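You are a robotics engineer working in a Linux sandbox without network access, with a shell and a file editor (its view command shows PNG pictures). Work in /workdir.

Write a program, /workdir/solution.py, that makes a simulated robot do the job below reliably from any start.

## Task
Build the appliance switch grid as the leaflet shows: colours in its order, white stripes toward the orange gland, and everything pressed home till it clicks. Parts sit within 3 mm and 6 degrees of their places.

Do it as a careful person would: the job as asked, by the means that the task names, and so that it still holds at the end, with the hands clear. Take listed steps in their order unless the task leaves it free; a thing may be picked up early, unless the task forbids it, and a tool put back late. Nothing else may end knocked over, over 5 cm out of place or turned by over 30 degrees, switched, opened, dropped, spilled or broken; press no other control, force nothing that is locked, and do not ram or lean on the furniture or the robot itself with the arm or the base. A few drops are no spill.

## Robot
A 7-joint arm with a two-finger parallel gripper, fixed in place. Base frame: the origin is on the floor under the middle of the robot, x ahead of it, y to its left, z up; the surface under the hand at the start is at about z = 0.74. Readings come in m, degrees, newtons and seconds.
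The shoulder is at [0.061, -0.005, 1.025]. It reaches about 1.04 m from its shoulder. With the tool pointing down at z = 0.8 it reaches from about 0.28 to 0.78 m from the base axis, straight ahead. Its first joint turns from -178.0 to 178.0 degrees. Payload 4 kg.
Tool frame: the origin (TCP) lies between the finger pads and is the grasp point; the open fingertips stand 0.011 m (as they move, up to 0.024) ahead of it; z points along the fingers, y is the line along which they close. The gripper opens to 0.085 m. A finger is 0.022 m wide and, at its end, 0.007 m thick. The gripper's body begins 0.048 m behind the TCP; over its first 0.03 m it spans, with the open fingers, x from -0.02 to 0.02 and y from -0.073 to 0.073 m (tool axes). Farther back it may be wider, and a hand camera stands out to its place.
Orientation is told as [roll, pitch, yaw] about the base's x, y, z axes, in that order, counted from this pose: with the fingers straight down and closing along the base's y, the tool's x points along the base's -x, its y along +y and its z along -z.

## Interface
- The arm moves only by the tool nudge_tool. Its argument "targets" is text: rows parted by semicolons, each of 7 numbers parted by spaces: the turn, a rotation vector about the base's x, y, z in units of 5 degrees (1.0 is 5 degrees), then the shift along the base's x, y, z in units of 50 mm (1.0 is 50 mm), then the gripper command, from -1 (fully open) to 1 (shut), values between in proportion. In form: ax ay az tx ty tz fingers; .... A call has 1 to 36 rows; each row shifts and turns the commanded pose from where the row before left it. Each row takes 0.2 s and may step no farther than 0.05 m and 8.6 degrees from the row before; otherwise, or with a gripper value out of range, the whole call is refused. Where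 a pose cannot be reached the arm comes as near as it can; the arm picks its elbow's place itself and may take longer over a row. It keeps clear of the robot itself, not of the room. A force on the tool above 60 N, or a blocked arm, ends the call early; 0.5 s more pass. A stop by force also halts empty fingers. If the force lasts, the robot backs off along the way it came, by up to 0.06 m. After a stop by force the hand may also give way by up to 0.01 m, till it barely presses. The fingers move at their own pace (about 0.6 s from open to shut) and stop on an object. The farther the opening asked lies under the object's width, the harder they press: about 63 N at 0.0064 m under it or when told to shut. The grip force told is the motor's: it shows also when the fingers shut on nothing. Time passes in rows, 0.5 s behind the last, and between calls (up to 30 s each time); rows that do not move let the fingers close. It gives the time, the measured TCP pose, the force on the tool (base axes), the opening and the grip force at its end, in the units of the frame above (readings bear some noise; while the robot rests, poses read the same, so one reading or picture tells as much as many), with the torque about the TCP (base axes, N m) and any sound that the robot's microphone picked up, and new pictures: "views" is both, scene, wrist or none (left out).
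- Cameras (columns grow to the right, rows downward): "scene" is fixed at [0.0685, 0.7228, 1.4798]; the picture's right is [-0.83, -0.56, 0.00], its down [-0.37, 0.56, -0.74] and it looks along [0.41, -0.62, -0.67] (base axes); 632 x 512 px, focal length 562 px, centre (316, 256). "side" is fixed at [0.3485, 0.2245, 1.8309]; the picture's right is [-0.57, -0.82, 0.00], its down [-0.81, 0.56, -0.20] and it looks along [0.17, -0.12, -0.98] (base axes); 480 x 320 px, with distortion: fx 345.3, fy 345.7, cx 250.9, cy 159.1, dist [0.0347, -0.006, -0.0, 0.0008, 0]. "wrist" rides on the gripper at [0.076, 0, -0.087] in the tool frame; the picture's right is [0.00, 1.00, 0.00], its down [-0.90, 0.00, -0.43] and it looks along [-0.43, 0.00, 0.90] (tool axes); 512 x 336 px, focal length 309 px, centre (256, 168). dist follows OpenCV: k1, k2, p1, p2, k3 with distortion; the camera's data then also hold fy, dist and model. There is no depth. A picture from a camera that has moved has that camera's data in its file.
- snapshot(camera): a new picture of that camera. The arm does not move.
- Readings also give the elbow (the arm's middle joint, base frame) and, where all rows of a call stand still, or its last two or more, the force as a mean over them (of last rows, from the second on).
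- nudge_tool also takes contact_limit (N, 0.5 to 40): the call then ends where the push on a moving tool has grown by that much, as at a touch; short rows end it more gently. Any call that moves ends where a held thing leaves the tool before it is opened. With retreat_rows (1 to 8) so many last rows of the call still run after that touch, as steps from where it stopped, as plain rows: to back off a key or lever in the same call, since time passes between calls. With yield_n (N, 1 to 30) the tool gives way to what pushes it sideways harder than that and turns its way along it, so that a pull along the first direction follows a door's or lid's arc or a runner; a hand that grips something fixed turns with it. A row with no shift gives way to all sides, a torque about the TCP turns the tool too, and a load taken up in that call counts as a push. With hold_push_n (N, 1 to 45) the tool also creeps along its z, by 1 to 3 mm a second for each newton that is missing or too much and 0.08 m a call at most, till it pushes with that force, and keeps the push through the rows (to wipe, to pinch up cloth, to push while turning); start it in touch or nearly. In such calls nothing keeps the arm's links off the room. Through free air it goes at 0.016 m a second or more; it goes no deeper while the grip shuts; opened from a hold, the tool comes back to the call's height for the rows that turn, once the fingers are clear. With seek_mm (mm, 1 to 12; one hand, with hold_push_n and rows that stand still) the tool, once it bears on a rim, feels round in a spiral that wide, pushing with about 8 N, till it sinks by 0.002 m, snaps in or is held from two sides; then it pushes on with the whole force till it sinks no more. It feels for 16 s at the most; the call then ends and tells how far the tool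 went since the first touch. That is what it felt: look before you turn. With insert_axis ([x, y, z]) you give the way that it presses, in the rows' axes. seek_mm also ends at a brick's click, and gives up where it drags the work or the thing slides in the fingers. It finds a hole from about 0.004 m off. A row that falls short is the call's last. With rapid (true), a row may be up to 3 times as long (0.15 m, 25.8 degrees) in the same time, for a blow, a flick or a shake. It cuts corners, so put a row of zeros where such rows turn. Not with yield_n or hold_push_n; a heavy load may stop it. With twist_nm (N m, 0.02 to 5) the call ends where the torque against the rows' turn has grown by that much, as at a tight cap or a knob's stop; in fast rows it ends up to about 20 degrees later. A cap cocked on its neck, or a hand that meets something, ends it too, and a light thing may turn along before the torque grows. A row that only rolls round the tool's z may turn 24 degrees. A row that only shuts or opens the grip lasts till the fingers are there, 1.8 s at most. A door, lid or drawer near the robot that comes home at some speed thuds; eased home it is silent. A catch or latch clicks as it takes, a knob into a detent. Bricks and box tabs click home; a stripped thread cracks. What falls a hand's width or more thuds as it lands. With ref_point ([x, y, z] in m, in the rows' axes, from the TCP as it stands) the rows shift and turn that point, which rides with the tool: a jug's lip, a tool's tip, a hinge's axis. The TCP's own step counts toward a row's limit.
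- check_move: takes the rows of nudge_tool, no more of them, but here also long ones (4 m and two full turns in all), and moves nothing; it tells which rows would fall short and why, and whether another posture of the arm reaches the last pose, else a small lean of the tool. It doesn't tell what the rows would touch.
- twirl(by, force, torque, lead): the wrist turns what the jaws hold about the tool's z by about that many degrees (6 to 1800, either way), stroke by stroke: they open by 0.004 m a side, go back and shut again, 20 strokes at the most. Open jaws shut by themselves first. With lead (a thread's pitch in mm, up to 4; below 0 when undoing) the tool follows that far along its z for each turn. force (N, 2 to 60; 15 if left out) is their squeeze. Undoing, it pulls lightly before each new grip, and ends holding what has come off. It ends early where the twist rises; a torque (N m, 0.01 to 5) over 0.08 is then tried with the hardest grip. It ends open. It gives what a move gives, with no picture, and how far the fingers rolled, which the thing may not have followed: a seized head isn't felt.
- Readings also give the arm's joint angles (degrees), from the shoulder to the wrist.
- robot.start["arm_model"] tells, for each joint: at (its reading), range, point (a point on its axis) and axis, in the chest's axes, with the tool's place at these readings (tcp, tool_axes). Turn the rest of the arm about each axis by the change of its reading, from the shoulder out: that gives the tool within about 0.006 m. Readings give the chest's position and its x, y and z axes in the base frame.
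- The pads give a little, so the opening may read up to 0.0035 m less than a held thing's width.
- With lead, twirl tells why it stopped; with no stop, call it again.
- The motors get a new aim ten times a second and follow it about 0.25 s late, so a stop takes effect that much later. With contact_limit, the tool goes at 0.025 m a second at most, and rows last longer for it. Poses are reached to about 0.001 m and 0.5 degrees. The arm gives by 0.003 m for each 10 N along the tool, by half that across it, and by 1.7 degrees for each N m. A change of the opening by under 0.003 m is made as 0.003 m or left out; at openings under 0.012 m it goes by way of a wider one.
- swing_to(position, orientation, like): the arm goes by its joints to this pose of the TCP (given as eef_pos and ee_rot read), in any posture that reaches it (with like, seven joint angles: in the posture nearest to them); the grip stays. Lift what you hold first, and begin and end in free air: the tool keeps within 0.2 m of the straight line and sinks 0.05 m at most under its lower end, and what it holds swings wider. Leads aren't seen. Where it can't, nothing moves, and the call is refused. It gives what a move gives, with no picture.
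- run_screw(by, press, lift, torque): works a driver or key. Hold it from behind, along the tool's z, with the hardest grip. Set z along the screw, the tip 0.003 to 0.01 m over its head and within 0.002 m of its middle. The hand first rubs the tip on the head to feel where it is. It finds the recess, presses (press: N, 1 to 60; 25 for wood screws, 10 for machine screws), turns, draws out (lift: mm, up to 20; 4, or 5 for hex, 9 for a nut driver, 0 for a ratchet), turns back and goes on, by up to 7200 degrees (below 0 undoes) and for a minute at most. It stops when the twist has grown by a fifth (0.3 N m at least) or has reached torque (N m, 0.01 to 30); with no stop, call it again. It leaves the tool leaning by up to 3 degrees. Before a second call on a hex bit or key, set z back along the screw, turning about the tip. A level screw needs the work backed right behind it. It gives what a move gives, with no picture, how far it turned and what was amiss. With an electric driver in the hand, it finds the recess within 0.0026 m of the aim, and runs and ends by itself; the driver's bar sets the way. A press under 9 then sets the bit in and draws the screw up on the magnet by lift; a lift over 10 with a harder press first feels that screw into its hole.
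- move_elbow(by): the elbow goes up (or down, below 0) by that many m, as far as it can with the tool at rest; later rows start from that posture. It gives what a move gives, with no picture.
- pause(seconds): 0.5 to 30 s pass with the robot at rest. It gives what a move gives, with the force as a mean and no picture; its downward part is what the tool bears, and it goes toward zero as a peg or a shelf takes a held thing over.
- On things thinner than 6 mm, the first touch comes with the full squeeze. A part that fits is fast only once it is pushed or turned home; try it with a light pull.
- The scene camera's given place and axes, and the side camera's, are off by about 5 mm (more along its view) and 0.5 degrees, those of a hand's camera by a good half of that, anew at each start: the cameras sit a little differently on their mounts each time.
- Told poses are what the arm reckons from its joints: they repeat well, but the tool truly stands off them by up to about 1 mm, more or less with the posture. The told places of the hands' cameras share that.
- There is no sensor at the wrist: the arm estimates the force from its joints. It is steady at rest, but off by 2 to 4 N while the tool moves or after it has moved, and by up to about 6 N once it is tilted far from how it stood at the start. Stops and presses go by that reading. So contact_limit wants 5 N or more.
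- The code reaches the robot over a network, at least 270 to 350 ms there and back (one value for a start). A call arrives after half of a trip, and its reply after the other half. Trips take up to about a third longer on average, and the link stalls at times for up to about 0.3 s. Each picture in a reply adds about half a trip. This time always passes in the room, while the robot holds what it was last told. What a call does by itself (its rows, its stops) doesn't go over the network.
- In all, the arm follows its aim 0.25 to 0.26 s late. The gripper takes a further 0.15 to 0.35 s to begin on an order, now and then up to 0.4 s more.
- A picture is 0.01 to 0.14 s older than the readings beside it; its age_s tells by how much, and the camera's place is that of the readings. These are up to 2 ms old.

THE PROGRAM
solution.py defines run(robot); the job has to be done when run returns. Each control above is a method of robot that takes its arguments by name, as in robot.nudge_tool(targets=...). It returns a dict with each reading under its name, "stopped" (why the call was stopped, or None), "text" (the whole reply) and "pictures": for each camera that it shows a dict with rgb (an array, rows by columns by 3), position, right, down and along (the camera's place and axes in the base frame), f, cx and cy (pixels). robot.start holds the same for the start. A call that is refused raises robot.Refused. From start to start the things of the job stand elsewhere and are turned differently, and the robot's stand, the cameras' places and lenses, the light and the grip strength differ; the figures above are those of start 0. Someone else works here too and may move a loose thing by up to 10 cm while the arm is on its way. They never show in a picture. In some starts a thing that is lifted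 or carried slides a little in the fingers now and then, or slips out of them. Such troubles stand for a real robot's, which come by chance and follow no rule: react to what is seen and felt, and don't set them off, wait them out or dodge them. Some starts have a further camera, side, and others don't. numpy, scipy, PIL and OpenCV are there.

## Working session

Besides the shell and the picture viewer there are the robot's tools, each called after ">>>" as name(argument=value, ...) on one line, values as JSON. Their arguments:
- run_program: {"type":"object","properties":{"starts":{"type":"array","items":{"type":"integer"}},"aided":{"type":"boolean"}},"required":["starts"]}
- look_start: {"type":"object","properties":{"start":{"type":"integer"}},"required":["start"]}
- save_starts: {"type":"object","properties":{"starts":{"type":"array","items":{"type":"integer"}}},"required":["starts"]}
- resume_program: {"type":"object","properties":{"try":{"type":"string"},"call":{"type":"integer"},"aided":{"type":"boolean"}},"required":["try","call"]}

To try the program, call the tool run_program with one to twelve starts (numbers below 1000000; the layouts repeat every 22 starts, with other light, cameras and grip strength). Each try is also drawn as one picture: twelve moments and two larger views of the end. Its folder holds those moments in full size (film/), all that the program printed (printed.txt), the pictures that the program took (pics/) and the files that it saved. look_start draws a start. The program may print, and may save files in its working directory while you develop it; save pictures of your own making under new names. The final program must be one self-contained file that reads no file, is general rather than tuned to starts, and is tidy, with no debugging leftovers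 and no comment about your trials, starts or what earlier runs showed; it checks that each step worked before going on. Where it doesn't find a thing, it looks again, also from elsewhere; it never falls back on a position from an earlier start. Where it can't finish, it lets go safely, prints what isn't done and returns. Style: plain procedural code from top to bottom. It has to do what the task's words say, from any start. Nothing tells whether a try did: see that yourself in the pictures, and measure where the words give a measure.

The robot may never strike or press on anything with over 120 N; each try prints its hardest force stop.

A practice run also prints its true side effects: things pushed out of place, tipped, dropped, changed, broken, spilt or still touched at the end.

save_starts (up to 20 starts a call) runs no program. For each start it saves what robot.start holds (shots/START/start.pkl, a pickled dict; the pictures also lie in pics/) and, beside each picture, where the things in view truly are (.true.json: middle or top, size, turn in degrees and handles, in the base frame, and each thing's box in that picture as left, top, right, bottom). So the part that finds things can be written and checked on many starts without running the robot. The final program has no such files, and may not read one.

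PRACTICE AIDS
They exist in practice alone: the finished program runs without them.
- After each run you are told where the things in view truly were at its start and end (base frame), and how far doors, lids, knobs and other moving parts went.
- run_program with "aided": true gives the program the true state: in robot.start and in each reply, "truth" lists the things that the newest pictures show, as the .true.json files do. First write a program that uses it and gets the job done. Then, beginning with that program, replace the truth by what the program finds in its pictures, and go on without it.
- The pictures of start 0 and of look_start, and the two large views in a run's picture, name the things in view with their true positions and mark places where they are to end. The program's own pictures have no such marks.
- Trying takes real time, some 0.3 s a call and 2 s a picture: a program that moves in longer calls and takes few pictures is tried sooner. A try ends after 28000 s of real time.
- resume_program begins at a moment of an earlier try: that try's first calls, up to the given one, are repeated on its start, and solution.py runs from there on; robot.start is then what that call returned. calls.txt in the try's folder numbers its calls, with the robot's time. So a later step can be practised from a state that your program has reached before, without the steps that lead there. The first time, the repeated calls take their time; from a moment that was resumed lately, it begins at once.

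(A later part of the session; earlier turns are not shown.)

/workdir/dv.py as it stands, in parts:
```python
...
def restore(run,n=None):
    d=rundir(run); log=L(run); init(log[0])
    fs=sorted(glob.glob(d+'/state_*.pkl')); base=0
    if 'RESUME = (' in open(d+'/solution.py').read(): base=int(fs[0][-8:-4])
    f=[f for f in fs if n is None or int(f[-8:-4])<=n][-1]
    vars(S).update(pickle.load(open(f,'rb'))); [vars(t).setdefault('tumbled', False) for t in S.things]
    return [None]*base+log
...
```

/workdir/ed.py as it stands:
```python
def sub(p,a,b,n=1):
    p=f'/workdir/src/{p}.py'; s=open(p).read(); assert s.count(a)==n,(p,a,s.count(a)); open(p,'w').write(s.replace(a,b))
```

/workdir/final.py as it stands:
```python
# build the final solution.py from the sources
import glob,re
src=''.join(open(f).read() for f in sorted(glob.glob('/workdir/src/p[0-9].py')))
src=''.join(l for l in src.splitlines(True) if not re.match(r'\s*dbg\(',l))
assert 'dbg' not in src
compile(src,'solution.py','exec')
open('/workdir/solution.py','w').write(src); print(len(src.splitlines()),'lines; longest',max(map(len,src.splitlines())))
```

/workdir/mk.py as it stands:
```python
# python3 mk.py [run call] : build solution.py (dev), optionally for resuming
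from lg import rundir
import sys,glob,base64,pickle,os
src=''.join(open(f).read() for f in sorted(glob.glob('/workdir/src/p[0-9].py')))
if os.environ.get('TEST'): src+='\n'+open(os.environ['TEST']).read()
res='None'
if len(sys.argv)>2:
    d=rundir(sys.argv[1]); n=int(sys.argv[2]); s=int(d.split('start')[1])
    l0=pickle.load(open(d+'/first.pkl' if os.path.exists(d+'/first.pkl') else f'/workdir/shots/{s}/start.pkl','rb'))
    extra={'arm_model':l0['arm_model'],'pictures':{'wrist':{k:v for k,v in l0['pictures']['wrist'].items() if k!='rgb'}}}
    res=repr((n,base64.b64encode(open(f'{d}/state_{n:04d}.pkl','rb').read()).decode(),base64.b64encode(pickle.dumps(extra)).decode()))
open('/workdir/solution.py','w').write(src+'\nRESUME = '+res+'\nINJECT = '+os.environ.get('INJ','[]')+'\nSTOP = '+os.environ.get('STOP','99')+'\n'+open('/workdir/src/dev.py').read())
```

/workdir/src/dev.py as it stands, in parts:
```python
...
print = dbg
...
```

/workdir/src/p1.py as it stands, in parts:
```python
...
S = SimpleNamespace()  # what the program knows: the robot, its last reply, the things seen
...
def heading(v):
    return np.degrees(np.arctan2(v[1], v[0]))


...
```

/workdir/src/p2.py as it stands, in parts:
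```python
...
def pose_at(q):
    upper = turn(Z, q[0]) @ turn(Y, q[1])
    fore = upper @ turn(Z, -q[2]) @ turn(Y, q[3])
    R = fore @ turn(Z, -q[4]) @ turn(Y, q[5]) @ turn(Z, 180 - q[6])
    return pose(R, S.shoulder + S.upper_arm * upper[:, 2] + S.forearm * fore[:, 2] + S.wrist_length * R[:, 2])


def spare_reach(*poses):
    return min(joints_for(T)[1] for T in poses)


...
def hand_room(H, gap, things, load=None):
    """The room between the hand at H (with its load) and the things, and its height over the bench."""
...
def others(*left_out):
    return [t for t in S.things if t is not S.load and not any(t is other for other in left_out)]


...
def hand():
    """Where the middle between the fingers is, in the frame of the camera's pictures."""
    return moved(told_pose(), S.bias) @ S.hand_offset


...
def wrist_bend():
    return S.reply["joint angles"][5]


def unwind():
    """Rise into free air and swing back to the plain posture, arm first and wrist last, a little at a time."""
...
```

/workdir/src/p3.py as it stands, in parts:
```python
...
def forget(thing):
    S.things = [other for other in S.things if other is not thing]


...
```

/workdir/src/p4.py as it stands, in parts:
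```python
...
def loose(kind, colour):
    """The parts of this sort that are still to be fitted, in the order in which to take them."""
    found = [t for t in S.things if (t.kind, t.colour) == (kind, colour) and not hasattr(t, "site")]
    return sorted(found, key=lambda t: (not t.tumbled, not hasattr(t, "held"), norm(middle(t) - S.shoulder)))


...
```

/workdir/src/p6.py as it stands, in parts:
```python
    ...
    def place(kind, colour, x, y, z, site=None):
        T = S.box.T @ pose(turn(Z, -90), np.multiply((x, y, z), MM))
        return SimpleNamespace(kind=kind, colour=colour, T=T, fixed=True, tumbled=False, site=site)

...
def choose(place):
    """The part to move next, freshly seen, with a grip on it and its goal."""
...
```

>>> run_program(starts=[48,49,50,51,52,53])

```text
start 48: the program ran to its end; ended at 1321 s after 617 calls; force stops 0; side effects: none; picture: runs/039_start48/film.png
truly, at the start (base frame, m): grid frame middle [0.402, 0.229, 0.745], turned -114.0 degrees; grid frame middle [0.775, 0.415, 0.745], turned 87.0 degrees; washer switch middle [0.456, 0.097, 0.752], turned 129.0 degrees; fridge switch middle [0.496, -0.205, 0.752], turned -127.0 degrees; hood switch middle [0.422, 0.018, 0.752], turned -65.0 degrees; hob switch middle [0.663, -0.139, 0.752], turned 95.0 degrees; fuse holder middle [0.665, 0.016, 0.752], turned -53.0 degrees; fuse holder middle [0.571, -0.009, 0.752], turned -100.0 degrees; fuse holder middle [0.829, -0.172, 0.752], turned 29.0 degrees; fuse holder middle [0.578, -0.08, 0.752], turned 22.0 degrees; fuse cap middle [0.635, 0.449, 0.748], turned 108.0 degrees; fuse cap middle [0.574, 0.085, 0.748], turned -69.0 degrees; fuse cap middle [0.612, 0.388, 0.748], turned -157.0 degrees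; fuse cap middle [0.537, 0.414, 0.748], turned -49.0 degrees; cover plate middle [0.605, 0.572, 0.773], turned -90.0 degrees
truly, at the end (base frame, m): grid frame middle [0.65, 0.2, 0.791], turned -90.0 degrees; grid frame middle [0.59, 0.2, 0.791], turned 90.0 degrees; washer switch middle [0.65, 0.242, 0.793], turned -90.0 degrees; fridge switch middle [0.649, 0.214, 0.793], turned -90.0 degrees; hood switch middle [0.649, 0.186, 0.793], turned -90.0 degrees; hob switch middle [0.649, 0.158, 0.793], turned -90.0 degrees; fuse holder middle [0.589, 0.186, 0.791], turned -90.0 degrees; fuse holder middle [0.59, 0.242, 0.791], turned -90.0 degrees; fuse holder middle [0.589, 0.158, 0.791], turned 90.0 degrees; fuse holder middle [0.589, 0.214, 0.791], turned 90.0 degrees; fuse cap middle [0.555, 0.424, 0.748], turned -58.0 degrees; fuse cap middle [0.59, 0.242, 0.817], turned -70.0 degrees; fuse cap middle [0.589, 0.186, 0.817], turned -98.0 degrees; fuse cap middle [0.589, 0.214, 0.817], turned -7.0 degrees; cover plate middle [0.605, 0.572, 0.773], turned -90.0 degrees; leaflet middle [0.913, 0.1, 0.873], turned -82.0 degrees

start 49: the program ran to its end; ended at 1537 s after 744 calls; force stops 0; side effects: none; picture: runs/039_start49/film.png
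truly, at the start (base frame, m): brown fuse middle [0.67, -0.232, 0.753], turned -90.0 degrees; brown fuse middle [0.67, -0.322, 0.753], turned -90.0 degrees; black fuse middle [0.67, -0.187, 0.753], turned -90.0 degrees; red fuse middle [0.67, -0.277, 0.753], turned -90.0 degrees; grid frame middle [0.335, 0.141, 0.745], turned 122.0 degrees; grid frame middle [0.557, 0.219, 0.745], turned -101.0 degrees; washer switch middle [0.447, -0.011, 0.752], turned -162.0 degrees; fridge switch middle [0.285, -0.129, 0.752], turned -6.0 degrees; hood switch middle [0.658, -0.119, 0.752], turned 77.0 degrees; hob switch middle [0.519, -0.197, 0.752], turned -52.0 degrees; fuse holder middle [0.647, -0.39, 0.752], turned -38.0 degrees; fuse holder middle [0.504, -0.457, 0.752], turned -83.0 degrees; fuse holder middle [0.486, -0.28, 0.752], turned 91.0 degrees; fuse holder middle [0.877, -0.275, 0.752], turned -80.0 degrees; fuse cap middle [0.725, 0.183, 0.748], turned 74.0 degrees; fuse cap middle [0.583, 0.104, 0.748], turned 93.0 degrees
truly, at the end (base frame, m): grid frame middle [0.6, 0.0, 0.791], turned 90.0 degrees; grid frame middle [0.54, 0.0, 0.791], turned -90.0 degrees; washer switch middle [0.599, 0.042, 0.793], turned -90.0 degrees; fridge switch middle [0.6, 0.014, 0.793], turned -90.0 degrees; hood switch middle [0.599, -0.014, 0.793], turned -90.0 degrees; hob switch middle [0.6, -0.042, 0.793], turned -90.0 degrees; fuse holder middle [0.54, -0.014, 0.791], turned 90.0 degrees; fuse holder middle [0.539, 0.014, 0.791], turned -90.0 degrees; fuse holder middle [0.539, 0.042, 0.791], turned -90.0 degrees; fuse holder middle [0.54, -0.042, 0.791], turned 90.0 degrees; fuse cap middle [0.54, -0.042, 0.817], turned -90.0 degrees; fuse cap middle [0.539,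 0.014, 0.817], turned 94.0 degrees; fuse cap middle [0.539, 0.042, 0.817], turned -145.0 degrees; fuse cap middle [0.54, -0.014, 0.817], turned -173.0 degrees; cover plate middle [0.57, 0.0, 0.8], turned -90.0 degrees; leaflet middle [0.888, 0.044, 0.873], turned -79.0 degrees

start 50: the program ran to its end; ended at 1940 s after 875 calls; force stops 0; side effects: none; picture: runs/039_start50/film.png
truly, at the start (base frame, m): brown fuse middle [0.72, -0.232, 0.753], turned -90.0 degrees; brown fuse middle [0.72, -0.322, 0.753], turned -90.0 degrees; black fuse middle [0.72, -0.187, 0.753], turned -90.0 degrees; red fuse middle [0.72, -0.277, 0.753], turned -90.0 degrees; grid frame middle [0.456, 0.155, 0.745], turned -6.0 degrees; grid frame middle [0.828, 0.328, 0.745], turned -54.0 degrees; washer switch middle [0.636, -0.225, 0.752], turned -19.0 degrees; fridge switch middle [0.531, -0.34, 0.752], turned 55.0 degrees; hood switch middle [0.619, -0.316, 0.752], turned 144.0 degrees; hob switch middle [0.441, -0.088, 0.752], turned -76.0 degrees; fuse holder middle [0.521, -0.221, 0.752], turned 24.0 degrees; fuse holder middle [0.438, -0.004, 0.752], turned 79.0 degrees; fuse holder middle [0.77, 0.069, 0.752], turned 33.0 degrees; fuse holder middle [0.651, -0.43, 0.752], turned -180.0 degrees; fuse cap middle [0.638, -0.169, 0.748], turned 89.0 degrees; fuse cap middle [0.466, 0.431, 0.748], turned 55.0 degrees
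truly, at the end (base frame, m): grid frame middle [0.65, 0.0, 0.791], turned -90.0 degrees; grid frame middle [0.59, 0.0, 0.791], turned -90.0 degrees; washer switch middle [0.649, 0.042, 0.793], turned -90.0 degrees; fridge switch middle [0.649, 0.014, 0.793], turned -90.0 degrees; hood switch middle [0.65, -0.014, 0.793], turned -90.0 degrees; hob switch middle [0.65, -0.042, 0.793], turned -90.0 degrees; fuse holder middle [0.589, 0.014, 0.791], turned 90.0 degrees; fuse holder middle [0.589, 0.042, 0.791], turned -90.0 degrees; fuse holder middle [0.59, -0.014, 0.791], turned 90.0 degrees; fuse holder middle [0.59, -0.042, 0.791], turned -90.0 degrees; fuse cap middle [0.589, 0.014, 0.817], turned -163.0 degrees; fuse cap middle [0.589, 0.042, 0.817], turned 99.0 degrees; fuse cap middle [0.59, -0.014, 0.817], turned 77.0 degrees; fuse cap middle [0.59, -0.042, 0.817], turned 168.0 degrees; cover plate middle [0.62, 0.0, 0.8], turned -90.0 degrees; leaflet middle [0.923, -0.029, 0.873], turned -93.0 degrees

start 51: the program ran to its end; ended at 1949 s after 911 calls; force stops 0; side effects: none; picture: runs/039_start51/film.png
truly, at the start (base frame, m): brown fuse middle [0.72, -0.232, 0.753], turned -90.0 degrees; brown fuse middle [0.72, -0.322, 0.753], turned -90.0 degrees; black fuse middle [0.72, -0.187, 0.753], turned -90.0 degrees; red fuse middle [0.72, -0.277, 0.753], turned -90.0 degrees; grid frame middle [0.387, 0.147, 0.745], turned 109.0 degrees; grid frame middle [0.596, 0.174, 0.745], turned -19.0 degrees; washer switch middle [0.451, -0.278, 0.752], turned -116.0 degrees; fridge switch middle [0.751, -0.103, 0.752], turned -114.0 degrees; hood switch middle [0.448, -0.054, 0.752], turned 22.0 degrees; hob switch middle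 [0.47, -0.184, 0.752], turned -151.0 degrees; fuse holder middle [0.586, -0.23, 0.752], turned 112.0 degrees; fuse holder middle [0.464, -0.417, 0.752], turned -9.0 degrees; fuse holder middle [0.671, -0.434, 0.752], turned 59.0 degrees; fuse holder middle [0.76, -0.408, 0.752], turned -8.0 degrees; fuse cap middle [0.862, 0.265, 0.748], turned 113.0 degrees; fuse cap middle [0.708, 0.272, 0.748], turned -114.0 degrees
truly, at the end (base frame, m): grid frame middle [0.65, 0.0, 0.791], turned 90.0 degrees; grid frame middle [0.59, 0.0, 0.791], turned -90.0 degrees; washer switch middle [0.649, 0.042, 0.793], turned -90.0 degrees; fridge switch middle [0.65, 0.014, 0.793], turned -90.0 degrees; hood switch middle [0.65, -0.014, 0.793], turned -90.0 degrees; hob switch middle [0.649, -0.042, 0.793], turned -90.0 degrees; fuse holder middle [0.589, 0.042, 0.791], turned -90.0 degrees; fuse holder middle [0.589, 0.014, 0.791], turned 90.0 degrees; fuse holder middle [0.59, -0.014, 0.791], turned 91.0 degrees; fuse holder middle [0.59, -0.042, 0.791], turned -90.0 degrees; fuse cap middle [0.59, -0.014, 0.817], turned 64.0 degrees; fuse cap middle [0.589, 0.014, 0.817], turned -9.0 degrees; fuse cap middle [0.59, -0.042, 0.817], turned -76.0 degrees; fuse cap middle [0.589, 0.042, 0.817], turned 48.0 degrees; cover plate middle [0.62, 0.0, 0.8], turned -90.0 degrees; leaflet middle [0.934, -0.047, 0.873], turned -100.0 degrees

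start 52: the program ran to its end; ended at 1886 s after 871 calls; force stops 0; side effects: none; picture: runs/039_start52/film.png
truly, at the start (base frame, m): red fuse middle [0.72, -0.077, 0.753], turned -90.0 degrees; grid frame middle [0.424, 0.162, 0.745], turned 120.0 degrees; grid frame middle [0.638, 0.414, 0.745], turned -98.0 degrees; washer switch middle [0.617, 0.014, 0.752], turned -171.0 degrees; fridge switch middle [0.371, -0.15, 0.752], turned -96.0 degrees; hood switch middle [0.728, 0.056, 0.752], turned -88.0 degrees; hob switch middle [0.649, -0.15, 0.752], turned -61.0 degrees; fuse holder middle [0.816, -0.135, 0.752], turned -107.0 degrees; fuse holder middle [0.572, -0.108, 0.752], turned 74.0 degrees; fuse holder middle [0.681, -0.258, 0.752], turned 157.0 degrees; fuse holder middle [0.421, -0.033, 0.752], turned 82.0 degrees; fuse cap middle [0.67, 0.062, 0.748], turned 6.0 degrees; fuse cap middle [0.54, 0.393, 0.748], turned 139.0 degrees; fuse cap middle [0.715, 0.379, 0.748], turned -66.0 degrees; fuse cap middle [0.436, 0.352, 0.748], turned 103.0 degrees; cover plate middle [0.605, 0.572, 0.773], turned -90.0 degrees
truly, at the end (base frame, m): grid frame middle [0.65, 0.2, 0.791], turned 90.0 degrees; grid frame middle [0.59, 0.2, 0.791], turned -90.0 degrees; washer switch middle [0.649, 0.242, 0.793], turned -90.0 degrees; fridge switch middle [0.649, 0.214, 0.793], turned -90.0 degrees; hood switch middle [0.649, 0.186, 0.793], turned -90.0 degrees; hob switch middle [0.649, 0.158, 0.793], turned -90.0 degrees; fuse holder middle [0.59, 0.158, 0.791], turned -90.0 degrees; fuse holder middle [0.589, 0.214, 0.791], turned -90.0 degrees; fuse holder middle [0.589, 0.186, 0.791], turned 90.0 degrees; fuse holder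 middle [0.589, 0.242, 0.791], turned 90.0 degrees; fuse cap middle [0.589, 0.214, 0.817], turned 97.0 degrees; fuse cap middle [0.589, 0.186, 0.817], turned -167.0 degrees; fuse cap middle [0.59, 0.158, 0.817], turned -10.0 degrees; fuse cap middle [0.589, 0.242, 0.817], turned 16.0 degrees; cover plate middle [0.62, 0.2, 0.8], turned -90.0 degrees; leaflet middle [0.9, 0.187, 0.873], turned -97.0 degrees

start 53: the program ran to its end; ended at 1702 s after 823 calls; force stops 0; side effects: none; picture: runs/039_start53/film.png
truly, at the start (base frame, m): brown fuse middle [0.72, -0.233, 0.753], turned -90.0 degrees; black fuse middle [0.72, -0.188, 0.753], turned -90.0 degrees; grid frame middle [0.452, 0.177, 0.745], turned 20.0 degrees; grid frame middle [0.675, 0.229, 0.745], turned -106.0 degrees; washer switch middle [0.41, -0.156, 0.752], turned -10.0 degrees; fridge switch middle [0.775, -0.147, 0.752], turned 161.0 degrees; hood switch middle [0.668, -0.131, 0.752], turned -27.0 degrees; hob switch middle [0.427, -0.314, 0.752], turned 29.0 degrees; fuse holder middle [0.747, -0.01, 0.752], turned -123.0 degrees; fuse holder middle [0.416, -0.074, 0.752], turned 99.0 degrees; fuse holder middle [0.468, -0.428, 0.752], turned -132.0 degrees; fuse holder middle [0.716, -0.372, 0.752], turned 27.0 degrees; fuse cap middle [0.699, 0.115, 0.748], turned -49.0 degrees; fuse cap middle [0.755, 0.119, 0.748], turned -162.0 degrees; fuse cap middle [0.789, 0.249, 0.748], turned -88.0 degrees; fuse cap middle [0.88, 0.272, 0.748], turned 37.0 degrees
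truly, at the end (base frame, m): grid frame middle [0.65, 0.0, 0.791], turned -90.0 degrees; grid frame middle [0.59, 0.0, 0.791], turned -90.0 degrees; washer switch middle [0.65, 0.042, 0.793], turned -90.0 degrees; fridge switch middle [0.649, 0.014, 0.793], turned -90.0 degrees; hood switch middle [0.649, -0.014, 0.793], turned -90.0 degrees; hob switch middle [0.649, -0.042, 0.793], turned -90.0 degrees; fuse holder middle [0.589, -0.014, 0.791], turned 90.0 degrees; fuse holder middle [0.589, 0.042, 0.791], turned -90.0 degrees; fuse holder middle [0.589, 0.014, 0.791], turned -90.0 degrees; fuse holder middle [0.59, -0.042, 0.791], turned -90.0 degrees; fuse cap middle [0.589, 0.042, 0.817], turned -45.0 degrees; fuse cap middle [0.589, 0.014, 0.817], turned -86.0 degrees; fuse cap middle [0.589, -0.014, 0.817], turned 168.0 degrees; fuse cap middle [0.59, -0.042, 0.817], turned -132.0 degrees; cover plate middle [0.62, 0.0, 0.8], turned -90.0 degrees; leaflet middle [0.943, -0.011, 0.873], turned -85.0 degrees
```

```bash
cd /workdir && head -1 runs/039_start48/out.txt; ./sm.sh 39.48 560 | cut -c1-1500 | tail -8; tail -32 runs/039_start48/moves.txt | cut -c1-170; for s in 49 50 51 52 53; do echo $s $(grep -c slipped runs/039_start$s/out.txt) $(head -1 runs/039_start$s/out.txt) $(grep -c unwound runs/039_start$s/out.txt); done
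```

```text
[0] inject [(6, 'travel', 0.44), (10, 'travel', 0.08), (11, 'travel', 0.26), (18, 'travel', 0.3), (19, 'travel', 0.1)]
 |hollow 1 10 0.01 >black cap .53 .41 .75 t0 m1.73 g17 0 .01 final |touch 1.3 |click@24 ok
[578] #18 t1227 |hollow 1 10 0.02 >black cap .61 .39 .75 t0 m1.69 g17 0 .01 final |touch 1.7 |click@24 ok
[601] #19 t1267 |hollow 1 10 0.0 >black cap .63 .45 .75 t0 m1.7 g17 10 .12 .5  .38 .74 0 10
[615] The black cap slipped out of the fingers.
[616] Stopped: there is no place to look from. Not fitted: black cap, white plate.
[617] real time 1207 in calls 1073 pictures 136
584 send<travel<pick_up  1240.0 [0.6108, 0.3866, 0.8109] [-0.1, 0.5, -148.7] F [0.0, 2.6, -1.6] g 0.0289 0.0 q [36, 62, 3, 46, -3, 70, -2] 
585 take_view<pick_up  1240.0 [0.6108, 0.3866, 0.8109] [-0.1, 0.5, -148.7] F [0.0, 2.6, -1.6] g 0.0289 0.0 q [36, 62, 3, 46, -3, 70, -2] ['taken']
586 send<pick_up  1241.7 [0.6119, 0.3874, 0.7961] [-0.1, 0.1, -148.7] F [0.7, 1.5, -0.5] g 0.0289 0.1 q [36, 63, 3, 45, -3, 70, -1] 
587 send<pick_up {'contact_limit': 8} 1244.2 [0.6117, 0.3873, 0.765] [-0.1, 0.0, -148.7] F [-0.4, 0.8, -0.7] g 0.0289 0.1 q [36, 65, 3, 46, -3, 67, -1] 
588 send<set_opening<pick_up  1245.6 [0.6119, 0.3875, 0.7657] [0.4, 0.0, -148.7] F [-0.42, 2.2, -0.2] g 0.0163 60.6 q [36, 65, 4, 46, -3, 67, -2] 
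589 send<lift<pick_up  1246.9 [0.6116, 0.3872, 0.8157] [0.4, 0.0, -148.7] F [-0.8, 2.1, -0.8] g 0.0163 60.8 q [36, 62, 4, 44, -3, 73, -2] 
590 send<travel<aim_at<thread<fit_in  1250.6 [0.6024, 0.3117, 0.858] [0.0, 0.1, -90.0] F [-0.46, 2.05, -1.78] g 0.0163 60.4 q [25, 52, -9, 58, 8, 68, 55] 
591 send<travel<aim_at<thread<fit_in  1253.5 [0.5883, 0.1875, 0.8579] [0.0, 0.1, -90.0] F [-0.5, 1.9, -1.6] g 0.0163 61.0 q [14, 44, -8, 77, 7, 59, 65] 
592 take_view<aim_at<thread<fit_in  1253.5 [0.5883, 0.1875, 0.8579] [0.0, 0.1, -90.0] F [-0.5, 1.9, -1.6] g 0.0163 61.0 q [14, 44, -8, 77, 7, 59, 65] ['taken']
593 send<thread<fit_in  1255.1 [0.5885, 0.1863, 0.8498] [0.5, 0.3, -90.0] F [1.0, 1.2, -2.0] g 0.0163 60.8 q [14, 44, -8, 78, 7, 57, 65] 
594 send<thread<fit_in {'contact_limit': 7} 1257.4 [0.5886, 0.1866, 0.8368] [0.4, 0.3, -90.0] F [-0.3, 0.8, 0.0] g 0.0163 60.6 q [14, 45, -8, 78, 7, 55, 65] ['stopped in 
595 send<press<fit_in  1259.2 [0.5887, 0.1865, 0.8365] [0.1, 0.1, -90.0] F [-0.27, 0.62, 8.66] g 0.0163 60.8 q [14, 45, -8, 78, 7, 56, 65] 
596 send<press<fit_in  1261.1 [0.5882, 0.1867, 0.8354] [0.2, 0.0, -90.0] F [-0.89, 1.13, 18.78] g 0.0163 61.3 q [14, 45, -8, 78, 7, 56, 65] ['heard: snap']
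597 send<press<fit_in  1263.0 [0.5883, 0.1866, 0.8353] [0.2, 0.3, -90.0] F [0.16, 0.15, 22.63] g 0.0163 60.4 q [14, 45, -8, 78, 7, 56, 65] 
598 send<press<fit_in  1264.4 [0.5882, 0.1866, 0.8354] [0.2, 0.2, -90.0] F [1.3, 2.4, -1.0] g 0.0163 60.9 q [14, 45, -8, 78, 7, 55, 65] 
599 send<set_opening<let_go<fit_in  1265.9 [0.5882, 0.1866, 0.8353] [0.2, 0.2, -90.0] F [0.91, 2.13, -1.03] g 0.0252 0.0 q [14, 45, -8, 78, 7, 55, 65] 
600 send<let_go<fit_in  1267.1 [0.5884, 0.1864, 0.8795] [0.2, 0.2, -90.1] F [0.1, 2.0, -1.7] g 0.0252 0.0 q [14, 42, -9, 75, 7, 61, 65] 
601 take_view<look_in_place<fit_in  1267.1 [0.5884, 0.1864, 0.8795] [0.2, 0.2, -90.1] F [0.1, 2.0, -1.7] g 0.0252 0.0 q [14, 42, -9, 75, 7, 61, 65] ['taken']
602 send<travel<view_from<view_of<look_at<choose  1271.4 [0.6192, 0.4377, 0.8269] [0.1, 15.4, -142.0] F [-0.3, 1.9, -1.0] g 0.0252 0.1 q [39, 55, 3, 61, -3, 48, 2] 
603 send<set_opening<view_from<view_of<look_at<choose  1273.1 [0.6192, 0.4375, 0.8272] [0.1, 15.4, -142.0] F [-0.32, 1.66, -0.92] g 0.0853 0.1 q [39, 55, 3, 61, -3, 48, 2
604 take_view<view_from<view_of<look_at<choose  1273.1 [0.6192, 0.4375, 0.8272] [0.1, 15.4, -142.0] F [-0.3, 1.6, -0.9] g 0.0853 0.1 q [39, 55, 3, 61, -3, 48, 2] ['taken'
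605 send<travel<view_from<find_open_end<choose  1275.2 [0.6171, 0.4365, 0.8174] [0.2, 15.7, -142.0] F [-0.6, 1.6, 0.5] g 0.0853 0.0 q [39, 55, 3, 62, -3, 46, 2] 
606 take_view<view_from<find_open_end<choose  1275.2 [0.6171, 0.4365, 0.8174] [0.2, 15.7, -142.0] F [-0.6, 1.6, 0.5] g 0.0853 0.0 q [39, 55, 3, 62, -3, 46, 2] ['taken']
607 send<travel<pick_up  1285.8 [0.6255, 0.4404, 0.8111] [0.1, 10.1, -134.0] F [0.1, 1.4, -1.5] g 0.0289 0.1 q [37, 61, 1, 49, -2, 59, 10] 
608 take_view<pick_up  1285.8 [0.6255, 0.4404, 0.8111] [0.1, 10.1, -134.0] F [0.1, 1.4, -1.5] g 0.0289 0.1 q [37, 61, 1, 49, -2, 59, 10] ['taken']
609 send<pick_up  1287.5 [0.6269, 0.4428, 0.797] [0.1, 10.2, -134.1] F [-0.2, 1.5, -0.3] g 0.0289 0.1 q [37, 62, 1, 49, -2, 58, 10] 
610 send<pick_up {'contact_limit': 8} 1289.9 [0.6308, 0.4462, 0.7674] [0.1, 10.2, -134.1] F [-0.1, 1.3, -0.1] g 0.0289 0.1 q [37, 65, 1, 48, -2, 56, 10] 
611 send<set_opening<pick_up  1291.5 [0.6307, 0.4461, 0.7676] [0.1, 10.2, -133.6] F [-0.02, 1.23, -0.68] g 0.0167 60.1 q [37, 65, 0, 48, -2, 56, 10] 
612 send<lift<pick_up  1292.8 [0.63, 0.4458, 0.8173] [0.1, 10.1, -133.6] F [-0.8, 1.3, -1.1] g 0.0167 60.4 q [37, 62, 0, 46, -2, 61, 10] 
615 send<travel<put_down  1299.3 [0.6322, 0.4483, 0.8174] [0.1, 1.5, -133.7] F [0.02, 1.92, -2.29] g 0.0 49.0 q [38, 74, 2, 18, -2, 86, 8] 
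616 send<find_dropped  1300.7 [0.632, 0.4475, 0.8766] [0.2, 1.6, -133.8] F [-0.3, 1.2, -1.4] g 0.0 48.5 q [37, 76, 2, 1, -2, 100, 8] 
617 send<clear_hand  1320.8 [0.631, 0.4475, 0.8868] [0.3, 1.9, -133.8] F [-0.4, 0.4, -0.3] g 0.0 49.0 q [38, 75, 3, 2, -3, 100, 8] ['out of reach, approached as far as th
49 5 [0] inject [(4, 'travel', 0.17), (8, 'travel', 0.24), (12, 'travel', 0.52)] 0
50 6 [0] inject [(3, 'travel', 0.42), (4, 'travel', 0.42), (5, 'travel', 0.5), (10, 'travel', 0.3), (11, 'travel', 0.21), (19, 'travel', 0.14)] 0
51 5 [0] inject [(2, 'travel', 0.14), (10, 'travel', 0.12), (15, 'travel', 0.08), (19, 'travel', 0.23)] 0
52 7 [0] inject [(3, 'travel', 0.51), (4, 'travel', 0.18), (9, 'travel', 0.48), (10, 'travel', 0.22), (12, 'travel', 0.17), (13, 'travel', 0.33), (15, 'travel', 0.17)] 0
53 4 [0] inject [(1, 'travel', 0.11), (6, 'travel', 0.08), (8, 'travel', 0.06), (10, 'travel', 0.12)] 1
```

```bash
cd /workdir && python3 - <<'E'
from ed import sub
sub('p2','''        if wrist_bend() < 0 or attempt == 3:
''','''        if wrist_bend() < 0 or spare_reach(S.aim) < -5 or attempt == 3:
''')
sub('p6','''def install(place):
    for _ in range(14):
        thing, grip, goal = choose(place)
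''','''def choose_afresh(place):
    """Choose again from the plain posture, trusting nothing that was seen of these parts before."""
    unwind()
    for thing in loose(place.kind, place.colour):
        forget(thing)
    return choose(place)


def install(place):
    """Move parts until one of the right sort is home in the place."""
    for _ in range(14):
        try:
            thing, grip, goal = choose(place)
        except Stuck:
            thing, grip, goal = choose_afresh(place)
''')
E
cat > t18.py <<'E'
from dv import *
log=restore('39.48',605); S.reply=log[616]; S.aim=hand(); print(spare_reach(S.aim))
now=S.reply['joint angles']; plain=[heading(S.aim[:3,3]-S.shoulder),15,0,85,0,40,0]
for q in np.linspace(now,plain[:4]+now[4:],4)[1:]: print(pose_at(q)[:3,3],hand_room(pose_at(q),0,others()))
E
python3 t18.py; python3 mk.py 39.48 601
```

```text
-8.624330442210937
[0.5571 0.3908 0.9766] (np.float64(0.092), np.float64(0.21293458045590885))
[0.4406 0.3076 1.051 ] (np.float64(0.092), np.float64(0.2867472610387546))
[0.2965 0.2022 1.0868] (np.float64(0.092), np.float64(0.3221786155678258))
```

>>> resume_program(try="039_start48", call=616)

```text
start 48: the program ran to its end; ended at 1525 s after 110 calls; force stops 0; side effects: none; picture: runs/040_start48/film.png
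truly, at the start (base frame, m): grid frame middle [0.402, 0.229, 0.745], turned -114.0 degrees; grid frame middle [0.775, 0.415, 0.745], turned 87.0 degrees; washer switch middle [0.456, 0.097, 0.752], turned 129.0 degrees; fridge switch middle [0.496, -0.205, 0.752], turned -127.0 degrees; hood switch middle [0.422, 0.018, 0.752], turned -65.0 degrees; hob switch middle [0.663, -0.139, 0.752], turned 95.0 degrees; fuse holder middle [0.665, 0.016, 0.752], turned -53.0 degrees; fuse holder middle [0.571, -0.009, 0.752], turned -100.0 degrees; fuse holder middle [0.829, -0.172, 0.752], turned 29.0 degrees; fuse holder middle [0.578, -0.08, 0.752], turned 22.0 degrees; fuse cap middle [0.635, 0.449, 0.748], turned 108.0 degrees; fuse cap middle [0.574, 0.085, 0.748], turned -69.0 degrees; fuse cap middle [0.612, 0.388, 0.748], turned -157.0 degrees; fuse cap middle [0.537, 0.414, 0.748], turned -49.0 degrees; cover plate middle [0.605, 0.572, 0.773], turned -90.0 degrees
truly, at the end (base frame, m): grid frame middle [0.65, 0.2, 0.791], turned -90.0 degrees; grid frame middle [0.59, 0.2, 0.791], turned 90.0 degrees; washer switch middle [0.65, 0.242, 0.793], turned -90.0 degrees; fridge switch middle [0.649, 0.214, 0.793], turned -90.0 degrees; hood switch middle [0.649, 0.186, 0.793], turned -90.0 degrees; hob switch middle [0.649, 0.158, 0.793], turned -90.0 degrees; fuse holder middle [0.589, 0.186, 0.791], turned -90.0 degrees; fuse holder middle [0.59, 0.242, 0.791], turned -90.0 degrees; fuse holder middle [0.589, 0.158, 0.791], turned 90.0 degrees; fuse holder middle [0.589, 0.214, 0.791], turned 90.0 degrees; fuse cap middle [0.589, 0.158, 0.817], turned -175.0 degrees; fuse cap middle [0.59, 0.242, 0.817], turned -70.0 degrees; fuse cap middle [0.589, 0.186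, 0.817], turned -98.0 degrees; fuse cap middle [0.589, 0.214, 0.817], turned -7.0 degrees; cover plate middle [0.62, 0.2, 0.8], turned -90.0 degrees; leaflet middle [0.913, 0.1, 0.873], turned -82.0 degrees
```

```bash
cd /workdir && python3 final.py && python3 lint.py && cp solution.py old/final_1.py && grep -n "open(\|pickle\|dbg\|truth\|import " solution.py; ls runs | sed 's/.*start//' | sort -n | uniq | tr '\n' ' '
```

```text
2023 lines; longest 120
undefined in lathe sides
undefined in lathe at
attrs only stored []
6:import contextlib
7:import functools
8:import itertools
9:from types import SimpleNamespace
11:import cv2
12:import numpy as np
13:from numpy.linalg import inv, norm
14:from scipy.spatial import ConvexHull
15:from scipy.spatial.transform import Rotation
0 1 2 3 4 5 6 7 8 9 10 11 12 13 14 15 16 17 18 19 23 28 29 32 35 37 40 45 46 47 48 49 50 51 52 53 55 57 62 101 202 
```

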